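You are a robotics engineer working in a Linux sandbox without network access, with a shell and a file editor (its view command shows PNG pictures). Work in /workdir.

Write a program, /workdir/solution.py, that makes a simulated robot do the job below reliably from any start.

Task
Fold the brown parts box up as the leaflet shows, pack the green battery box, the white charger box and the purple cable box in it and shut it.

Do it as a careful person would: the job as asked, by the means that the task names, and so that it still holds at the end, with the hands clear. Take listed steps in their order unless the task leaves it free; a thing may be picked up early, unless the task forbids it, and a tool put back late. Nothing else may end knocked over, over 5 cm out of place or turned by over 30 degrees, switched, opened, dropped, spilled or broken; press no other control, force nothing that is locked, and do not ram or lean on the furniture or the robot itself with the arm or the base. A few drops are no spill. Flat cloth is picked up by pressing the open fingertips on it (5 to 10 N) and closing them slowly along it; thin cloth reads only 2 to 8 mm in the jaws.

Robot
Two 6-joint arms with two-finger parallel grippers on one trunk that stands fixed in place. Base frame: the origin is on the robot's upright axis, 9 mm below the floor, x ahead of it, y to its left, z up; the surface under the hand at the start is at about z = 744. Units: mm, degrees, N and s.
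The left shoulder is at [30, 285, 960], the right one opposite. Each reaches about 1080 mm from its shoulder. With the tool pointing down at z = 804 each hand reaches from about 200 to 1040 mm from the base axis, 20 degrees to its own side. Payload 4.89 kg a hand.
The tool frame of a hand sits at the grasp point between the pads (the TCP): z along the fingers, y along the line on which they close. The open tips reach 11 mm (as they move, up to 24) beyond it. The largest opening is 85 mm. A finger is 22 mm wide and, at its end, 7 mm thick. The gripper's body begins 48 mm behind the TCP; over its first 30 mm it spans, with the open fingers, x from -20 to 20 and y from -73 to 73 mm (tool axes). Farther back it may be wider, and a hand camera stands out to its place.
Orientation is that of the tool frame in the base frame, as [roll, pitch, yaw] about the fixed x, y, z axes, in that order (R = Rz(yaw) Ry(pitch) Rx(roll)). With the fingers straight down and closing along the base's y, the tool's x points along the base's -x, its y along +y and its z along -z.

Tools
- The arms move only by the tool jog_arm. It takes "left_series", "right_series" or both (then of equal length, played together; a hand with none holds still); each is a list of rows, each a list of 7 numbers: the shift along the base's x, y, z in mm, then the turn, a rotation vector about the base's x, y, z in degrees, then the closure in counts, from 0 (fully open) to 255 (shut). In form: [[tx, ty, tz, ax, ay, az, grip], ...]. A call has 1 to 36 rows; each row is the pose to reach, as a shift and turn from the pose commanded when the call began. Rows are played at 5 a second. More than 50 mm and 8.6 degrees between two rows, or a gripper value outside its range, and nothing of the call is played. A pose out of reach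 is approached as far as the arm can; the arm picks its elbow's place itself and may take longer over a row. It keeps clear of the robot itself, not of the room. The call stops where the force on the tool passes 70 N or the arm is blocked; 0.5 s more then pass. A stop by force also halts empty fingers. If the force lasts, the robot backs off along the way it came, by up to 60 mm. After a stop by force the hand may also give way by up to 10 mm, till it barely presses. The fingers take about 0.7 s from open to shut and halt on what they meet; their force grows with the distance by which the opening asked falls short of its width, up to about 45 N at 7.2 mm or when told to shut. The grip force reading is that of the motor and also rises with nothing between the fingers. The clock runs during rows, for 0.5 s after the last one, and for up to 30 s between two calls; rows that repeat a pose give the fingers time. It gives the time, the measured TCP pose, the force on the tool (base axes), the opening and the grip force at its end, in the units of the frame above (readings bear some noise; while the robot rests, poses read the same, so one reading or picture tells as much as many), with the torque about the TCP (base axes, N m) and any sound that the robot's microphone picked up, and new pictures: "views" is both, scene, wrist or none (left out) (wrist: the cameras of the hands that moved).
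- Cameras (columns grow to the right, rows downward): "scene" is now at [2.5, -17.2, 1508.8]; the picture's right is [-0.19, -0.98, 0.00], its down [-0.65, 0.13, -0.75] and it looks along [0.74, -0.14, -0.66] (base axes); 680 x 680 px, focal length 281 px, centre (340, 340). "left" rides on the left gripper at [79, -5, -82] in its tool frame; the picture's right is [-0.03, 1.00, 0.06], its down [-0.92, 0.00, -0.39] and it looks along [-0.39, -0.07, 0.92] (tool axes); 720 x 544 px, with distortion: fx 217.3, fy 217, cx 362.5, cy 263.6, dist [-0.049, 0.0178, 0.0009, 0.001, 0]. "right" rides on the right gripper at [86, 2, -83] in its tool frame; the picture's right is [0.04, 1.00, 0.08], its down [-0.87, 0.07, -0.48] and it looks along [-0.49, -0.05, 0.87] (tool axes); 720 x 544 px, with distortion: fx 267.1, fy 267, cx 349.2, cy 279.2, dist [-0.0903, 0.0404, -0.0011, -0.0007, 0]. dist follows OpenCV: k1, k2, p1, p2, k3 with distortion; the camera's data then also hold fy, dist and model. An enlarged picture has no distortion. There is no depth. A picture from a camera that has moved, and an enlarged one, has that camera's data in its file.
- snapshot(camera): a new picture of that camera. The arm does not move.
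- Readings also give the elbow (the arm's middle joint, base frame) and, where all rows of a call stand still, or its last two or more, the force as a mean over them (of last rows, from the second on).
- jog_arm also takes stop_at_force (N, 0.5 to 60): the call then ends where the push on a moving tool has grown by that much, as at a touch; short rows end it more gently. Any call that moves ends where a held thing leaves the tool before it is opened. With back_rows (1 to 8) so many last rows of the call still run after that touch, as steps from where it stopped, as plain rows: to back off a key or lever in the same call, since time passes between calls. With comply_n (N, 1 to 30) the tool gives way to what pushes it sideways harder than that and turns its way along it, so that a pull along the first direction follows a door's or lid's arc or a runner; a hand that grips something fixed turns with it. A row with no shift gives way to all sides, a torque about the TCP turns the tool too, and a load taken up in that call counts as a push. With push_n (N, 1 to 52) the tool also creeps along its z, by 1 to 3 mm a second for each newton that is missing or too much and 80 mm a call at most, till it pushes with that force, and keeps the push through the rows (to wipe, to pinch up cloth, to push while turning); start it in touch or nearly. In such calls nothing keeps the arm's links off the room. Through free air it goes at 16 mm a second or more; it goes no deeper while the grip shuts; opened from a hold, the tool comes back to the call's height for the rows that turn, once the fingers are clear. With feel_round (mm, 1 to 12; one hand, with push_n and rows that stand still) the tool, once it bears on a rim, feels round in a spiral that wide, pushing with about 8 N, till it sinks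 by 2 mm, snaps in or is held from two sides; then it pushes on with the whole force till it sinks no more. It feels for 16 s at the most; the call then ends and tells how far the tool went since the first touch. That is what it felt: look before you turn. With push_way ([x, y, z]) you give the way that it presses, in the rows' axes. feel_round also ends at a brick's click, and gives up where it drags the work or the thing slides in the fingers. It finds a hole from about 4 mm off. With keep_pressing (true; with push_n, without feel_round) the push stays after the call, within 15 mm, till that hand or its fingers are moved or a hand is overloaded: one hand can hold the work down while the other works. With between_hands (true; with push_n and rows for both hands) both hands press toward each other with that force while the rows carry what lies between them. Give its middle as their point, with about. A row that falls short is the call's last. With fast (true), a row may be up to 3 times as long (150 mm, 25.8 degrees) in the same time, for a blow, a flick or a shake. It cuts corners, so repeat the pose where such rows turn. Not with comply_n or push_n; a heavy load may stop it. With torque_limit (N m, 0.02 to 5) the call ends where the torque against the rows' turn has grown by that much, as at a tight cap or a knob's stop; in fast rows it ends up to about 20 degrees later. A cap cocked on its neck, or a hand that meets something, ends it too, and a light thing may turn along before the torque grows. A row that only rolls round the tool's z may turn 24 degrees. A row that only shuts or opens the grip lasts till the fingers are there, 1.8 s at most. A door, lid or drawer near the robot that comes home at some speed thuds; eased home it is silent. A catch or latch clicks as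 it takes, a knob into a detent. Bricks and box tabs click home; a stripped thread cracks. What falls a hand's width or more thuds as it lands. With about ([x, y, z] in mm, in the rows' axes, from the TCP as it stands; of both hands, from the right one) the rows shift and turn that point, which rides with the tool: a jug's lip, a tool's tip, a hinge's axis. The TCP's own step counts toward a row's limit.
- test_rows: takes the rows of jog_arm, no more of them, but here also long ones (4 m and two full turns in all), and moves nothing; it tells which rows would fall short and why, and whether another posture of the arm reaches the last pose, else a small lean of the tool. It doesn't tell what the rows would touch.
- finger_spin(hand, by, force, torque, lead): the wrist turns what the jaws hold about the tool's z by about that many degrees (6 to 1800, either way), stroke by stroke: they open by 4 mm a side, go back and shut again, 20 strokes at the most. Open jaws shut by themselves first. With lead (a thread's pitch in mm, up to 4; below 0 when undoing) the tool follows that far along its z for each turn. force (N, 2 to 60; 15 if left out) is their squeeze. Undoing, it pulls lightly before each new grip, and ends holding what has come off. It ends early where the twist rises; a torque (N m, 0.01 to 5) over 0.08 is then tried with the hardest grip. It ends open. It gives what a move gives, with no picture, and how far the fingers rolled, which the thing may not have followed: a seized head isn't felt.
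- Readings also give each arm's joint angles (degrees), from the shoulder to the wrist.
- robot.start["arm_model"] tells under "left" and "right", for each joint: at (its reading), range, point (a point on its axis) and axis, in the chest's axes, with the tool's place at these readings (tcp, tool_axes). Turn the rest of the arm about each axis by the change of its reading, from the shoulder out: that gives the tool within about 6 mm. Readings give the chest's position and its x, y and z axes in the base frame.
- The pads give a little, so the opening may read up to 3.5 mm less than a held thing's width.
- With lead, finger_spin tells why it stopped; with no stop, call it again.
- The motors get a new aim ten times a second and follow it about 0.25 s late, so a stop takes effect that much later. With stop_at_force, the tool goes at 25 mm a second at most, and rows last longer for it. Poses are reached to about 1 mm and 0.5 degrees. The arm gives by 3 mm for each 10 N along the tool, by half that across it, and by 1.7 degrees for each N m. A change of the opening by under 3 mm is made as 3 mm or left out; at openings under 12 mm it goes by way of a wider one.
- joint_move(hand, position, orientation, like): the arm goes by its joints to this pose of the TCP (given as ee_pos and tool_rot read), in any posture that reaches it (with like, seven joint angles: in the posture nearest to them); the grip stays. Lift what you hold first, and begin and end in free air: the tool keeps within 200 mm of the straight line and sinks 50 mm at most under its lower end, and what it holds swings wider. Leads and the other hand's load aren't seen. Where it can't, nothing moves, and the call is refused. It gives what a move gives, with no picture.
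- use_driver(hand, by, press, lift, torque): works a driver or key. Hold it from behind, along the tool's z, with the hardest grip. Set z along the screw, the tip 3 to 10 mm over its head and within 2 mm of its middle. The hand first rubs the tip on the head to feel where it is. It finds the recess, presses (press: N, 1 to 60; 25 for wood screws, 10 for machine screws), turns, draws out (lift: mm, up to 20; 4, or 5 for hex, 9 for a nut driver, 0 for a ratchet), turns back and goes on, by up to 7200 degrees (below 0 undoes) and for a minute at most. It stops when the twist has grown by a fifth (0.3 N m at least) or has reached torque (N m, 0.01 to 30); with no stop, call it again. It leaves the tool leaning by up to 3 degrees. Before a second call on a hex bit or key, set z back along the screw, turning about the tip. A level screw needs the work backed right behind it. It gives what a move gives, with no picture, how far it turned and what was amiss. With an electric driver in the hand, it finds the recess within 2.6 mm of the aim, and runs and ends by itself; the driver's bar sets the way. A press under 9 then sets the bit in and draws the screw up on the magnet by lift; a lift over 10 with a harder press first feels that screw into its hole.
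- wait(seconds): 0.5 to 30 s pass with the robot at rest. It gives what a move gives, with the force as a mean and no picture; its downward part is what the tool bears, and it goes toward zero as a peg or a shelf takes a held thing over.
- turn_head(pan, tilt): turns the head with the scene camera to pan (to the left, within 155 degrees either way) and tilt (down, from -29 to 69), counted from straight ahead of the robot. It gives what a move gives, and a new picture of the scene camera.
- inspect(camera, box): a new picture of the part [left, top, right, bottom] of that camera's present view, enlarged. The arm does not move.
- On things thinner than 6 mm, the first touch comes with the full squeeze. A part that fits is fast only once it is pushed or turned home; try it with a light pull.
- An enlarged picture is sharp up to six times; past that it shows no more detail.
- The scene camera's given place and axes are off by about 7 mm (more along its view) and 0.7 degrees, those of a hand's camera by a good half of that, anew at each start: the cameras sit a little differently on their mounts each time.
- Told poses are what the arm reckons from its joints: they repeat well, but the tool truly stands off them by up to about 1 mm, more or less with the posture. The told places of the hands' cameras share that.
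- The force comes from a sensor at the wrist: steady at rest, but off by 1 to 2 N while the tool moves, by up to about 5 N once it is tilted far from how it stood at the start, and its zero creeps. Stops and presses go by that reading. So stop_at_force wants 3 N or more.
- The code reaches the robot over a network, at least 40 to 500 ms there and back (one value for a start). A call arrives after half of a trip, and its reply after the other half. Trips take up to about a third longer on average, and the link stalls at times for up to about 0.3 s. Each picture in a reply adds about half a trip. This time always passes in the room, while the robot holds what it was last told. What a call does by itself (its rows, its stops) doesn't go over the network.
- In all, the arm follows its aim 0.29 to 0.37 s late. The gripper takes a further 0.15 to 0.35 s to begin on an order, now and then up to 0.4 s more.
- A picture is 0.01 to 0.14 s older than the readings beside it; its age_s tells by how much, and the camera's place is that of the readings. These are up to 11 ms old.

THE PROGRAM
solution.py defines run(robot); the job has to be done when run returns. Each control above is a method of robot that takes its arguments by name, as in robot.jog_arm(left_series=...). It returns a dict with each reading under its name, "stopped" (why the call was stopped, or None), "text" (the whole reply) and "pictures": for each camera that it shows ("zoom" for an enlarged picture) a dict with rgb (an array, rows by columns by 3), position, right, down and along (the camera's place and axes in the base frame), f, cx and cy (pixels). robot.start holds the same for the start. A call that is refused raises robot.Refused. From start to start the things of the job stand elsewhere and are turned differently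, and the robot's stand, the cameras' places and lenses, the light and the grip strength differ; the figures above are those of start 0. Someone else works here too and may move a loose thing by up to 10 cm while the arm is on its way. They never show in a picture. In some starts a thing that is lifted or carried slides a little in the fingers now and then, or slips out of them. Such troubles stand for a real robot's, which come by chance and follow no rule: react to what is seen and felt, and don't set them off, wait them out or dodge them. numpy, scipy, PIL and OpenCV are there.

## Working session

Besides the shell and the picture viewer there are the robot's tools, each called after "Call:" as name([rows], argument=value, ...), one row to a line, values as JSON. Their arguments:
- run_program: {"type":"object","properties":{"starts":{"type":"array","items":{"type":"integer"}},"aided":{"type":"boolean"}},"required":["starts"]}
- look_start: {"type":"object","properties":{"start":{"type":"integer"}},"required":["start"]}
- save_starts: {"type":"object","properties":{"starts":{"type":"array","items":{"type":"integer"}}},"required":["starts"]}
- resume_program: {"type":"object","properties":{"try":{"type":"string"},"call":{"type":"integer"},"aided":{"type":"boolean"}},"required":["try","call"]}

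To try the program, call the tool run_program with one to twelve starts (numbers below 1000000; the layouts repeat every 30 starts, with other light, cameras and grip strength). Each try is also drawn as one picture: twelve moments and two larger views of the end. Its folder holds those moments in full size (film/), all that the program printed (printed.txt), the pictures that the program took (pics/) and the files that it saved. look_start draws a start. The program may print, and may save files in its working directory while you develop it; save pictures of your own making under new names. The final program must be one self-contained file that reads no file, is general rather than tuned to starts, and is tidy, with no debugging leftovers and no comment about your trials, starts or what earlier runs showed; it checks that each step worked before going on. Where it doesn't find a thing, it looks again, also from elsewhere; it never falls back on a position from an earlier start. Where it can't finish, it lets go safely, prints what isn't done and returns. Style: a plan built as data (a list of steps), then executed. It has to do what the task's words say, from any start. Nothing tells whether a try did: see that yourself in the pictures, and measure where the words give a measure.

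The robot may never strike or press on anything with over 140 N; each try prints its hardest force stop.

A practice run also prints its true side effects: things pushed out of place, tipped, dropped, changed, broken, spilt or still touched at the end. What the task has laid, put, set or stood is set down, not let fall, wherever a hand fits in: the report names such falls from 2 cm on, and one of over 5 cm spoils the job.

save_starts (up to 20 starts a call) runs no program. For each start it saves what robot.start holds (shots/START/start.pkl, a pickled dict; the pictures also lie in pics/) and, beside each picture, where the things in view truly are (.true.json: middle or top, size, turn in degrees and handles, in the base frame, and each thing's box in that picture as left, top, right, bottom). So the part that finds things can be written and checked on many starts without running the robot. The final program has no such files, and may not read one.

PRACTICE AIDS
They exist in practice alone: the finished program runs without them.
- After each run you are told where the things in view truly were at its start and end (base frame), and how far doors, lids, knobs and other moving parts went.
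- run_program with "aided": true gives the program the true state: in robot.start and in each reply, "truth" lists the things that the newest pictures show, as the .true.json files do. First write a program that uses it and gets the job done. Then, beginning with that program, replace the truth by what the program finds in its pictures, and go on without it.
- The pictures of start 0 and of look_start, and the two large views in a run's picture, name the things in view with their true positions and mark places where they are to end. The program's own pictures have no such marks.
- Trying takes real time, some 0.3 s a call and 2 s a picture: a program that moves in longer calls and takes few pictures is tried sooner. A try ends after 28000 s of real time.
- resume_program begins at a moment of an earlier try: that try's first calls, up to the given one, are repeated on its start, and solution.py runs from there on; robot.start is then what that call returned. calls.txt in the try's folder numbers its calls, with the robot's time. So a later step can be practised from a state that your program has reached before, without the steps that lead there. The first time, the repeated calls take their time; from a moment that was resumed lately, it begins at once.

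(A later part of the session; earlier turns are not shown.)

```bash
cd /workdir/dev && wc -l src/*.py && cat src/50_plan.py
```

```text
  319 src/10_base.py
  138 src/20_carton.py
  136 src/30_cameras.py
  148 src/32_fitting.py
  142 src/34_room.py
  101 src/36_goods.py
  134 src/40_worker.py
  298 src/42_packing.py
  420 src/44_folding.py
  140 src/50_plan.py
 1976 total


# ---------------------------------------------------------------- the plan

Step = namedtuple("Step", "title skill options hold expect stand", defaults=({}, None, {}, None))

ON_FAR_SIDE = Hold(FRONT, -122, -20, (0, -30), 32)
FOR_SIDES = Hold(FRONT, 0, -35, (10, -30), 22)
FOR_FRONT = Hold(BACK, 0, 20, (10, 35, LIDWARD), 24)
ON_FRONT_WALL = Hold(BACK, -10, -102, (10, 38, LIDWARD), 26)
BY_FRONT_WALL = Hold(BACK, 0, 5, (10, 38, LIDWARD), 26)
FOR_BACK = Hold(FRONT, 0, 10, (10, -30, FRONTWARD), 22)
ON_LID = Hold(FRONT, 0, 195, (10, -30), 24)
ON_BLANK = {FRONT: (-110, -50), BACK: (200, 110)}
ON_FLOOR_AND_LID = {FRONT: (0,), BACK: (200, 160)}
SQUARE = (82, 100)
TRIES = 3


def either(step, held=None, **options):
    """A step for a robot that faces the bench, and its changed form for one that stands askew."""
    return (step._replace(stand=FACING),
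            step._replace(stand=ASKEW, hold=held or step.hold, options={**step.options, **options}))


def moving_for(part, **place):
    """A robot that stands askew slides the carton to a new place for each part of the folding."""
    return (Step(f"choose a place for the {part}", Folder.choose_spot, dict(part=part, **place), stand=ASKEW),
            Step("clear the way there", Folder.make_room, stand=ASKEW),
            Step("slide the carton there", Folder.drag, dict(places=ON_FLOOR_AND_LID), stand=ASKEW))


# Card springs back, so each crease is bent well past the angle that it is to keep.
PLAN = [
    Step("find the blank and the bench", Folder.survey),
    Step("see how the robot stands to the bench", Folder.choose_stand),
    Step("choose a place for the sides", Folder.choose_spot, dict(part="sides"), stand=ASKEW),
    Step("clear the way to the bench's edge", Folder.make_room),
    Step("slide the blank there", Folder.drag, dict(places=ON_BLANK)),
    Step("clear the room round it", Folder.make_room),
    Step("break the far side's crease", Folder.break_far_side, dict(to=43), ON_FAR_SIDE, {"far side": (3, 45)}),
    Step("fold the near side up", Folder.sweep,
         dict(role=BACK, name="near side", x=153.3, y=45, lean=(36, 15), first=-6, to=156),
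         FOR_SIDES, {"near side": (64, 105)}),
    *either(Step("fold the far side up", Folder.sweep,
                 dict(role=BACK, name="far side", x=-153.3, y=50, lean=(0, 28), first=11, to=156),
                 FOR_SIDES, {"far side": (64, 105)}),
            held=Hold(BACK, 0, 35, (10, 30), 22), role=FRONT, y=-50, lean=(0, -28)),
    Step("turn the near front ear in", Folder.fold_ear, dict(role=FRONT, name="near front ear", lean=(0, -15), to=140),
         FOR_FRONT, {"near side": (58, 105), "near front ear": (66, 112)}),
    Step("turn the far front ear in", Folder.fold_ear, dict(role=FRONT, name="far front ear", lean=(10, -15), to=140),
         FOR_FRONT, {"far side": (58, 105), "far front ear": (66, 112)}),
    *moving_for("front wall"),
    Step("break the inner wall's creases", Folder.lift,
         dict(role=FRONT, name="wall top", away=(45, 0, 0),
              keys=[(25, 90, -174, 38, -14), (80, 70, -174, 45, -30), (122, 70, -174, 45, -30)]),
         ON_FRONT_WALL, {"wall top": (38, 90)}),
    *either(Step("fold the front wall up", Folder.lift,
                 dict(role=FRONT, name="front wall", away=(39, 0, 0),
                      keys=[(25, 94, -120, 38, -30), (80, 78, -120, 45, -30), (94, 78, -120, 45, -30)]),
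                 BY_FRONT_WALL, {"front wall": (36, 80)}),
            held=BY_FRONT_WALL._replace(lean=(10, 22, LIDWARD))),
    *moving_for("tray", depth=95, spin=40),
    Step("roll the inner wall over the ears", Folder.roll_front_wall,
         expect={"front wall": (76, 100), "near side": SQUARE, "far side": SQUARE}),
    Step("press its tabs home", Folder.seat_tabs, expect={"front wall": SQUARE}),
    Step("turn the near back ear in", Folder.fold_ear, dict(role=BACK, name="near back ear", lean=(-5, 15), to=170),
         FOR_BACK, {"near back ear": (83, 115)}),
    Step("turn the far back ear in", Folder.fold_ear, dict(role=BACK, name="far back ear", lean=(8, 20), to=170),
         FOR_BACK, {"far back ear": (83, 115)}),
    *moving_for("lid"),
    Step("fold the back wall up", Folder.lift_back_wall,
         dict(keys=[(25, 90, 112, 70, 0), (80, 88, 110, 74, 40), (92, 88, 110, 74, 40)]),
         FOR_BACK, {"back wall": (18, 60), "front wall": SQUARE}),
    *either(Step("fold the far wing", Folder.fold_far_wing,
                 dict(role=BACK, hold=ON_LID, keys=[(0, -131, 247, 0, 50), (90, -131, 240, 0, 45),
                                                    (160, -131, 230, 0, 35), (172, -131, 230, 0, 35)]),
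                 expect={"far wing": (80, 115)}),
            role=FRONT, hold=Hold(BACK, 5, 240, (45, 20, (-1, -1, 0)), 24),
            keys=[(0, -131, 247, -12, 38), (90, -131, 240, -12, 35), (160, -131, 230, -12, 27),
                  (172, -131, 230, -12, 27)]),
    Step("fold the flap", Folder.lift,
         dict(role=BACK, name="flap", away=(0, 15, 0),
              keys=[(0, 78, 312, 42, 4), (30, 76, 312, 40, 6), (65, 66, 314, 20, 18), (100, 45, 315, 10, 22)]),
         ON_LID, {"flap": (38, 80)}),
    Step("fold the near wing", Folder.lift,
         dict(role=BACK, name="near wing", away=(15, 0, 0),
              keys=[(0, 133, 225, 38, 25), (90, 131, 225, 36, 25), (160, 131, 215, 25, 25), (172, 131, 215, 25, 25)]),
         ON_LID, {"near wing": (80, 115)}),
    *either(Step("stand the carton on the bench", Folder.rock_back, dict(to=(-71, -30))), to=(-66, -48)),
    Step("pack the green battery box", Folder.pack, dict(name="green battery box")),
    Step("pack the white charger box", Folder.pack, dict(name="white charger box")),
    Step("pack the purple cable box", Folder.pack, dict(name="purple cable box")),
    Step("see that all three lie in the carton", Folder.check_contents),
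    *either(Step("shut the lid with its wings and flap inside", Folder.shut,
                 expect={"lid": (86, 102), "front wall": SQUARE}),
            lean_near=34),
]


def carry_out(folder, step):
    """Does one step, and sees whether the panels then stand as they should."""
    folder.hold(step.hold)
    step.skill(folder, **step.options)
    if step.expect:
        folder.park(*(role for role in (FRONT, BACK) if not folder.held or role != folder.held.role))
        folder.look(*step.expect)
    for name, (least, most) in step.expect.items():
        if not least <= folder.carton.angles[name] <= most:
            raise Trouble(f"the {name} stands at {folder.carton.angles[name]:.0f} degrees")


def recover(folder, step):
    """Lets go and looks at how things lie now."""
    folder.let_go()
    if folder.spot:
        folder.park(FRONT, BACK)
        folder.look(*step.expect)


def run(robot):
    def worked(action, step):
        try:
            action(folder, step)
        except (Trouble, robot.Refused) as trouble:
            print(f"{step.title}: {trouble}")
            return False
        return True

    folder = Folder(robot)
    steps = (step for step in PLAN if step.stand in (None, folder.stand))
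    for step in steps:
        for _ in range(TRIES):
            if worked(carry_out, step):
                break
            worked(recover, step)
        else:
            print("Not done:", "; ".join(later.title for later in (step, *steps)))
            return
    print("The carton is folded, packed and shut.")
```

```bash
cd /workdir/dev && cat src/44_folding.py
```

```text
# ---------------------------------------------------------------- folding

FOLDING_DEPTH = 55.0
WORK_ZONE = ((200, -235), (200, 375), (-205, 375), (-205, -235))
ROLLED_WALL = ["front wall", "wall top", "inner wall"]
FACING, ASKEW = "facing", "askew"

# For each part of the folding: hand, fingertip place and lean of the poses that take the arms farthest out.
OUTERMOST = {
    "sides": [(FRONT, (-122, -20, 5), (0, -30)), (FRONT, (140, -117, 40), (0, -15)), (BACK, (180, 45, -24), (36, 15)),
              (BACK, (0, 20, 5), (10, 35, LIDWARD))],
    "front wall": [(FRONT, (116, -174, -33), (38, -14)), (FRONT, (125, -170, 103), (45, -30)),
                   (FRONT, (100, -270, 200), (0, -15)), (BACK, (-80, 160, 66), (15, -12))],
    "tray": [(FRONT, (0, -150, 45), (0, -52)), (BACK, (-107, 30, 32), (0, 25, LIDWARD)),
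             (BACK, (-119, 125, 40), (8, 20))],
    "lid": [(FRONT, (0, 195, 5), (10, -30)), (FRONT, (-70, -120, 200), (0, -10)), (BACK, (126, 115, 7), (64, 10)),
            (BACK, (159, 225, -25), (38, 25)), (BACK, (66, 330, 0), (33, 12)), (BACK, (116, 112, 101), (74, 40)),
            (BACK, (-66, 258, 110), (34, 52, LIDWARD))],
    "far reaches": [(BACK, (-180, 247, 170), (0, 50)), (BACK, (-185, 245, 70), (0, 50)),
                    (BACK, (-175, 50, 70), (0, 28)), (BACK, (-87, 276, 118), (0, 52, LIDWARD))],
}

# Edges of the shut fingers, from the fingertips, in the tool's axes.
FINGER_POINTS = np.array([(sx * x, sy * y, -back) for x, y, first in ((11, 7, 0), (7.5, 12, 7))
                          for back in np.arange(first, 45, 0.5) for sx in (-1, 1) for sy in (-1, 1)])

Hold = namedtuple("Hold", "role x y lean force")


def stages_between(first, last, step):
    spin = wrap(last.bearing - first.bearing)
    return [first.changed(shift=(last.origin - first.origin) * share, spin=spin * share)
            for share in np.linspace(0, 1, int(first.apart(last) / step) + 2)]


def pressing(carton, x, y, lean):
    """Pose with the shut fingertips on a point of the card that lies on the bench."""
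    axes = carton.leaning(*lean)
    return tip_pose(carton.point(x, y, CARD + tip_extent(axes, Z)), axes)


def pushing(carton, name, x, y, axes, bite):
    """Pose in which the shut fingers bear on a panel's outside at its edge point (x, y)."""
    placed = carton.placing(name)[0]
    out, normal, up = placed @ PANELS[name].outward, placed[:, 2], -axes[:, 2]
    if up @ normal > 0:
        along, above = unit([up @ out, up @ normal])
        out, normal = along * out + above * normal, along * normal - above * out
    return tip_pose(carton.on(name, x, y) - bite * out - normal * (CARD / 2 + tip_extent(axes, normal)), axes)


def bearing_on(carton, name, x, y, axes):
    """Pose with the fingertips behind a panel's point (x, y) and the fingers touching the panel."""
    placed = carton.placing(name)[0]
    points = FINGER_POINTS @ axes.T @ placed
    under = within(points + (x, y, 0), PANELS[name].outline) > 0
    return tip_pose(carton.on(name, x, y) - placed[:, 2] * (CARD / 2 + points[under, 2].max()), axes)


def keyed(keys, value):
    """The other columns of a table where its first one has this value."""
    table = np.array(keys, float)
    return [np.interp(value, table[:, 0], column) for column in table[:, 1:].T]


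def fold_path(carton, name, keys):
    """Poses, by angle, that bend a panel's crease; a key is (angle, x, y, lean near, lean lidward)."""
    path, touched = {}, "inner wall" if name == "wall top" else name
    for angle in spaced(0, keys[-1][0], 5):
        x, y, *lean = keyed(keys, angle)
        bent = carton.changed({"floor": 0, "back wall": 0, "lid": 0, name: angle})
        path[angle] = bearing_on(bent, touched, x, y, carton.leaning(*lean))
    return path


class Folder(Packer):
    """Folds the carton at the bench's edge, where the fingers get under what hangs over it."""

    def best_spot(self, parts, depth=FOLDING_DEPTH, spin=0):
        """A place along the edge that leaves the arms room and needs little clearing and dragging, or None."""
        room, c = self.room, self.carton

        def leeways(spot):
            return vec(room.free(spot.marks()[0]).min(), *(
                self.margin(self.hand(role), [tip_pose(spot.point(*tip), spot.leaning(*lean))])
                for part in parts for role, tip, lean in OUTERMOST[part]))

        def cost(spot):
            cramped = 25 * np.exp(-leeways(spot) / 12).sum()
            return cramped + c.apart(spot) / 30 + 5 * len(self.lying_in(self.work_area(spot)))

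        bearing = atan2(room.inward[1], room.inward[0]) - (90 + spin) * c.handed
        best = min((Carton(room.point(depth, along), bearing, c.handed)
                    for along in np.arange(room.ends[0] + 200, room.ends[1] - 200, 15)), key=cost)
        return best if leeways(best).min() > -15 else None

    def choose_stand(self):
        """If the robot faces the bench, one place serves for all of the folding."""
        self.spot = self.best_spot(OUTERMOST)
        self.stand = FACING if self.spot else ASKEW

    def choose_spot(self, part, **place):
        spot = self.best_spot([part], **place)
        if not spot:
            raise Trouble("there is no place at the bench's edge that both hands can work at")
        self.spot = spot

    def work_area(self, spot):
        """The cells that the blank sweeps on its way to a spot, and those that the hands need there."""
        swept = covered(stage.outline(name) for stage in stages_between(self.carton, spot, 40) for name in PANELS)
        return (distance_from(swept) < 12) | covered([np.array([spot.point(x, y, 0) for x, y in WORK_ZONE])])

    def make_room(self):
        """Sets the boxes aside that lie where the blank and the hands have to go."""
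        self.search(*USUAL_SIZES)
        for _ in range(8):
            area = self.work_area(self.spot)
            names = self.lying_in(area)
            if not names:
                return
            self.set_aside(max(names, key=lambda name: len(self.grasps(name, self.items[name]))), area)
            self.park(FRONT, BACK)
            self.look()
        raise Trouble("the boxes still lie in the way")

    def riding(self, role, ys, stages):
        """Poses in which a fingertip rides on the blank, with the bench under it and room for the arm."""
        def leeway(poses):
            ends = poses[0], poses[-1]
            return min(10, self.margin(self.hand(role), [*ends, *(shifted(pose, Z * HOVER) for pose in ends)]),
                       *(self.room.inside(tip_of(pose)) - 8 for pose in ends))

        outward = -1 if role == FRONT else 1
        return max(([pressing(stage, x, y, (near, aside * outward)) for stage in stages]
                    for aside in (15, 0, -12) for y in ys for x in (30, 0, -40, -80) for near in (15, 35)), key=leeway)

    def drag(self, places):
        """Slides the blank to its spot with a fingertip of each hand, set on one of its places along the blank."""
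        for _ in range(8):
            before = self.carton
            if before.apart(self.spot) < 8:
                return
            stages = stages_between(before, self.spot, 8)
            paths = {self.hand(role): self.riding(role, ys, stages) for role, ys in places.items()}
            for hand, path in paths.items():
                self.travel(hand, shifted(path[0], Z * HOVER))
            self.look()
            if before.apart(self.carton) > 15:
                self.make_room()
                continue
            sunk = {hand: self.press(hand, path[0], 7) for hand, path in paths.items()}
            self.rig.play({hand: [shifted(pose, sunk[hand]) for pose in [*path, path[-1]]]
                           + [shifted(path[-1], Z * up) for up in (8, HOVER)] for hand, path in paths.items()})
            self.carton = stages[-1].changed(shift=0.06 * (before.origin - self.spot.origin))
            self.look()
        raise Trouble("the blank does not come to the bench's edge")

    def press(self, hand, pose, force):
        self.travel(hand, shifted(pose, Z * 12))
        return self.bear_down(hand, pose, force)

    def bear_down(self, hand, pose, force):
        """Presses on the card from just above it; gives how far the aim then lies from the pose."""
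        zero = self.rig.force(hand)[2]
        self.rig.move(hand, [shifted(pose, -Z * force / 3)], 6)
        for _ in range(5):
            lack = force - (self.rig.force(hand)[2] - zero)
            if abs(lack) < 0.25 * force:
                return self.rig.aim[hand].at - pose.at
            self.rig.move(hand, [shifted(self.rig.aim[hand], -Z * np.clip(lack / 2.5, -6, 6))], 6)
        raise Trouble("the hand does not come to bear on the card")

    def gently(self, hand, poses, step, limit=25):
        if self.rig.move(hand, poses, step, stop_at_force=limit):
            raise Trouble("the card jams")

    def close_in(self, role, x, y, lean):
        """Brings a hand over a point of the carton and looks again, in case it was moved meanwhile."""
        c = self.carton
        self.travel(self.hand(role), tip_pose(c.point(x, y, c.height() + 45), c.leaning(*lean)))
        self.look()

    def hold(self, hold):
        """Has one hand keep the card down, or none; a hand that is free waits aside."""
        if hold != self.held:
            if self.held:
                self.rise(self.hand(self.held.role), 40)
            self.held = None
            self.park(*(role for role in (FRONT, BACK) if not hold or role != hold.role))
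        if hold != self.held:
            self.close_in(*hold[:4])
            self.press(self.hand(hold.role), pressing(self.carton, *hold[1:4]), hold.force)
            self.held = hold

    def break_far_side(self, to):
        """Levers the blank up against the held far side, which then stands off the bench by a finger's edge."""
        c, hand = self.carton, self.hand(BACK)
        under = pushing(c, "near side", 153.3, 45, c.leaning(36, 15), 14)
        entry = [shifted(under, c.way(25, 0, -6)), shifted(under, -Z * 6)]
        arc = [shifted(under, c.way(cos(angle) - 1, 0, sin(angle)) * 254.2) for angle in spaced(0, to, 3)]
        self.travel(hand, entry[0])
        self.rig.move(hand, [*entry, *arc, arc[-1], arc[-1], *arc[::-1], *entry[::-1]], 15)
        self.hold(None)
        c.angles["far side"] = 15

    def sweep(self, role, name, x, y, lean, first, to):
        """Pushes a side over by its edge."""
        c, hand = self.carton, self.hand(role)
        axes, out = c.leaning(*lean), c.way(np.sign(x), 0, 0)
        path = {}
        for angle in spaced(first, to, 6):
            pose = pushing(c.changed({name: angle}), name, x, y, axes, 11)
            too_low = self.room.top + 2 + tip_extent(axes, Z) - tip_of(pose)[2]
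            path[angle] = shifted(pose, Z * max(0, too_low) * (x < 0))
        self.travel(hand, shifted(path[first], out * 18))
        self.bend(hand, name, path, out * 6)

    def bend(self, hand, name, path, away):
        """Follows a path of poses by angle, lets the card spring back, and draws the hand away."""
        poses, kept = list(path.values()), set_after(max(path))
        self.gently(hand, poses + poses[-1:] * 2, 10)
        back = [pose for angle, pose in path.items() if angle > kept - 10][::-2]
        self.rig.move(hand, [*back, shifted(back[-1], away)], 16)
        self.carton.angles[name] = kept

    def fold_ear(self, role, name, lean, to):
        c, hand = self.carton, self.hand(role)
        axes, (x, y) = c.leaning(*lean), np.sign(PANELS[name].crease[:2]) * (119, 117)
        path = {}
        for angle in spaced(-20, to, 8):
            bent = c.changed({name: angle})
            normal = bent.placing(name)[0][:, 2]
            stand = CARD / 2 + tip_extent(axes, normal) + 33 * max(0, -axes[:, 2] @ normal)
            path[angle] = tip_pose(bent.on(name, x, y) - normal * stand, axes)
        self.travel(hand, path[-20])
        self.bend(hand, name, path, Z)

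    def slide_back(self, x, y):
        """If the carton has wandered, the holding hand slides it till this point of it lies as planned."""
        for allowed in (5, 5, 7, 10):
            off = self.spot.point(x, y, 0) - self.carton.point(x, y, 0)
            if -allowed < off @ self.room.inward < 15 and norm(off) < 30:
                return
            hand = self.hand(self.held.role)
            self.rig.move(hand, [shifted(self.rig.aim[hand], off)] * 2, 5)
            self.carton = self.carton.changed(shift=off)
            self.look()
        raise Trouble("the carton does not slide back to the bench's edge")

    def lift(self, role, name, keys, away):
        """Folds a panel up by its end that hangs over the bench's edge."""
        self.slide_back(*keys[0][1:3])
        c, hand = self.carton, self.hand(role)
        path = fold_path(c, name, keys)
        self.travel(hand, shifted(path[0], c.way(26, 0, -5)))
        self.rig.move(hand, [shifted(path[0], -Z * 5)], 12)
        self.bend(hand, name, path, c.way(*away))

    def lift_back_wall(self, keys):
        """The hand lies nearly level under the lid, and comes upright before it leaves."""
        self.lift(BACK, "back wall", keys, (30, 0, 0))
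        self.rig.move(self.hand(BACK), [tip_pose(self.carton.point(170, 110, 30), self.carton.leaning(25, 20))], 15)
        self.carton.angles["back wall"] = 31

    def pinch_side(self, name):
        """The back hand's jaws hold a side upright."""
        c, hand, x = self.carton, self.hand(BACK), PANELS[name].crease[0]
        pose = tip_pose(c.point(x, 30, 32), c.leaning(0, 25, LIDWARD))
        self.travel(hand, shifted(pose, c.way(np.sign(x) * 6, 0, 0))._replace(opening=46))
        self.rig.move(hand, [pose] * 6)

    def unpinch(self, hand, opening=46):
        self.grip(hand, opening)
        self.rise(hand, HOVER)

    def roll_front_wall(self):
        """One pad keeps the front wall up while the other rolls the inner wall down over the ears."""
        def jaws(angle, lean, depth, opening=39):
            wall = c.changed({"front wall": angle})
            touch = wall.on("front wall", 0, depth - 131.7) - wall.placing("front wall")[0][:, 2] * CARD / 2
            return tip_pose(touch + c.way(0, cos(lean), sin(lean)) * opening / 2, c.leaning(0, -lean), opening)

        self.close_in(BACK, -101, 30, (0, 25, LIDWARD))
        c, hand, self.rig.clicks = self.carton, self.hand(FRONT), 0
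        self.pinch_side("far side")
        self.travel(hand, shifted(jaws(45, 52, 6), c.way(0, -45, 0)))
        self.gently(hand, [jaws(angle, 52, 6) for angle in spaced(45, 84, 4)] + [
            jaws(*key) for key in ((84, 45, 6), (85, 38, 7), (86, 30, 8), (87, 22, 8), (88, 15, 8))], 6)
        self.unpinch(self.hand(BACK))
        self.pinch_side("near side")
        self.gently(hand, [jaws(*key) for key in ((89, 5, 10), (90, 0, 16), (90, 0, 26))], 4)
        for opening, depth in ((30, 33), (21, 38), (13, 40)):
            self.rig.move(hand, [jaws(90, 0, depth, opening)], 3)
        self.rig.move(hand, [jaws(90, 0, 40, 6.5)._replace(opening=0)] * 4, 3)
        self.grip(hand, 0)
        self.unpinch(hand, 26)
        self.unpinch(self.hand(BACK))
        c.angles.update({name: 90 for name in PANELS if "front" in name or "side" in name})
        c.angles.update({"wall top": 80, "inner wall": 96})

    def seat_tabs(self):
        """Presses the top of the front wall down till both tabs have clicked into the floor."""
        c, hand = self.carton, self.hand(FRONT)
        for x in (0, 45, -45):
            over = tip_pose(c.point(x, -76.5, 64), c.leaning(0, 0))
            self.travel(hand, shifted(over, -Z * 52)._replace(opening=36))
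            self.grip(hand, 0)
            self.unpinch(hand, 36)
            self.grip(hand, 0)
            self.rig.move(hand, [over, shifted(over, -Z * 19)], 3, stop_at_force=22)
            self.rise(hand, HOVER)
            if self.rig.clicks >= 2:
                c.locked = [name for name in PANELS if name.endswith(("side", "front ear"))] + ROLLED_WALL
                c.angles.update(dict.fromkeys(c.locked, 90))
                return
        raise Trouble("the tabs did not click")

    def fold_far_wing(self, role, keys, hold):
        """A finger waits under the raised lid's far wing, and the lid is pressed down onto the bench."""
        def poses():
            return {angle: pose for angle, pose in fold_path(self.carton, "far wing", keys).items()
                    if tip_of(pose)[2] - tip_extent(pose.axes, Z) > self.room.top + 3}

        c, hand, holder = self.carton, self.hand(role), self.hand(hold.role)
        angle, first = min(poses().items())
        self.travel(hand, shifted(first, c.way(-50, 0, 30)))
        self.rig.move(hand, [shifted(first, c.way(-10, 0, 25)), first])
        axes = c.leaning(*hold.lean)
        arc = [tip_pose(c.changed({"floor": 0, "back wall": raised, "lid": 0}).on("lid", hold.x, hold.y)
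                        + Z * (CARD / 2 + tip_extent(axes, Z)), axes)
               for raised in spaced(c.angles["back wall"] + 17, 3, 3)]
        self.travel(holder, arc[0])
        self.rig.move(holder, arc)
        self.bear_down(holder, pressing(c, *hold[1:4]), hold.force)
        self.held = hold
        c.angles.update({"floor": 27, "back wall": 27, "lid": 0, "far wing": angle})
        self.look()
        self.bend(hand, "far wing", poses(), c.way(-10, 10, 10))

    def rock_back(self, to):
        """Takes the near wing, sets the carton back on its floor and draws it clear of the bench's edge."""
        self.look("floor")
        c, hand = self.carton, self.hand(BACK)
        pose = tip_pose(c.point(97.5, 225, 22), c.leaning(0, 35, LIDWARD))
        pivot, axis = c.point(0, 79.5, 0), cross(c.way(*LIDWARD), Z)
        path = [Pose(pivot + turn(axis, angle) @ (pose.at - pivot), turn(axis, angle) @ pose.axes, 0)
                for angle in spaced(max(0, c.angles["back wall"] - c.angles["floor"]), c.angles["back wall"] + 11, 4)]
        inward = self.spot.point(*to, 0) - c.origin
        self.travel(hand, path[0]._replace(opening=46))
        self.grip(hand, 0)
        self.rig.move(hand, [*path, shifted(path[-1], inward)], 15)
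        self.unpinch(hand)
        self.carton = c.changed({"floor": 0, "back wall": c.angles["back wall"] + 4}, inward)
        self.park(BACK)
        self.look("back wall")
        if self.room.inside(self.carton.marks()[0]).min() < 8:
            raise Trouble("the carton still stands at the bench's edge")

    def shut(self, lean_near=0):
        """Swings the lid over against a finger stop, then bends the flap in and lowers it behind the front wall."""
        def behind_lid(swing):
            wall, lean, y = keyed([(10, 10, 52, 262), (40, 40, 52, 258), (82, 75, 58, 240), (117, 89, 60, 205),
                                   (146, 89, 60, 200)], swing)
            bent = c.changed({"back wall": wall, "lid": swing - wall})
            return bearing_on(bent, "lid", 0, y, c.leaning(lean_near, lean, LIDWARD))

        def round_corner(swing, flap, opening=48, lever=24):
            """One fingertip lies on the lid and the other on the flap."""
            bent = c.changed({"back wall": 89, "lid": swing - 89, "flap": flap})
            back = np.sqrt(opening ** 2 - (lever * sin(flap)) ** 2) - lever * cos(flap)
            on_flap, on_lid = bent.on("flap", 0, 283.7 + lever), bent.on("lid", 0, 283.7 - back)
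            _, along, up = (on_lid - on_flap) @ c.axes
            axes = c.leaning(0, -atan2(up, along))
            return tip_pose((on_flap + on_lid - axes[:, 2] * CARD) / 2, axes, opening)

        self.close_in(FRONT, 0, -100, (0, -28, FRONTWARD))
        c, front, back = self.carton, self.hand(FRONT), self.hand(BACK)
        stop = bearing_on(c, "front wall", 0, -118, c.leaning(0, -28, FRONTWARD))
        stop = tip_pose(tip_of(stop), stop.axes, 70)
        self.travel(front, shifted(stop, c.way(0, -15, 0)))
        self.rig.move(front, [stop], 5)
        swings = spaced(min(20, c.angles["back wall"] - 10), 146, 5)
        self.travel(back, shifted(behind_lid(swings[0]), c.way(0, 50, 0)))
        self.rig.move(back, [behind_lid(swing) for swing in swings if swing < 95])
        self.gently(back, [behind_lid(swing) for swing in swings if swing >= 95], 15, 15)
        c.angles.update({"back wall": 89, "lid": 57})
        self.rig.move(front, [shifted(stop, c.way(0, -70, 20))])
        self.travel(front, round_corner(138, 45))
        self.rig.move(front, [round_corner(swing, 45) for swing in spaced(138, 148, 3)])
        stop = bearing_on(c, "back wall", 0, 120, c.leaning(lean_near, 50, LIDWARD))
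        self.rig.move(back, [shifted(behind_lid(146), c.way(0, 15, 10)), shifted(stop, c.way(0, 15, 35)),
                             shifted(stop, c.way(0, 10, 0)), stop], 15)
        tuck = [(0, 148, 45), (10, 155, 105), (17, 167.5, 105), (28, 171, -20), (35, 180.5, -20)]
        self.gently(front, [round_corner(*keyed(tuck, row)) for row in range(38)], 10, 15)
        self.rise(front, 120)
        self.rig.move(back, [shifted(stop, c.way(0, 40, 40))])
        self.carton = c.changed({"back wall": 88, "lid": 93, "flap": 87, "near wing": 90, "far wing": 92},
                                c.way(0, -6, 0))

    def let_go(self):
        """Backs off from what stopped a move, puts back what is carried, and takes both hands out of the work."""
        with suppress(Trouble):
            self.rig.back_off()
        if self.rig.carrying:
            with suppress(Trouble):
                self.put_back()
        for hand in sorted(HANDS, key=lambda hand: bool(self.held) and hand == self.hand(self.held.role)):
            with suppress(Trouble):
                self.withdraw(hand)
        self.held = None

    def withdraw(self, hand):
        if 0.7 < self.rig.opening(hand) < 20:
            self.grip(hand, 30)
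        tip = tip_of(self.rig.aim[hand])
        if self.room and self.room.inside(tip) < 0 and tip[2] < self.room.top + 45:
            self.rig.move(hand, [shifted(self.rig.aim[hand], -self.room.inward * 30)], 12)
        self.rise(hand, 80)
```

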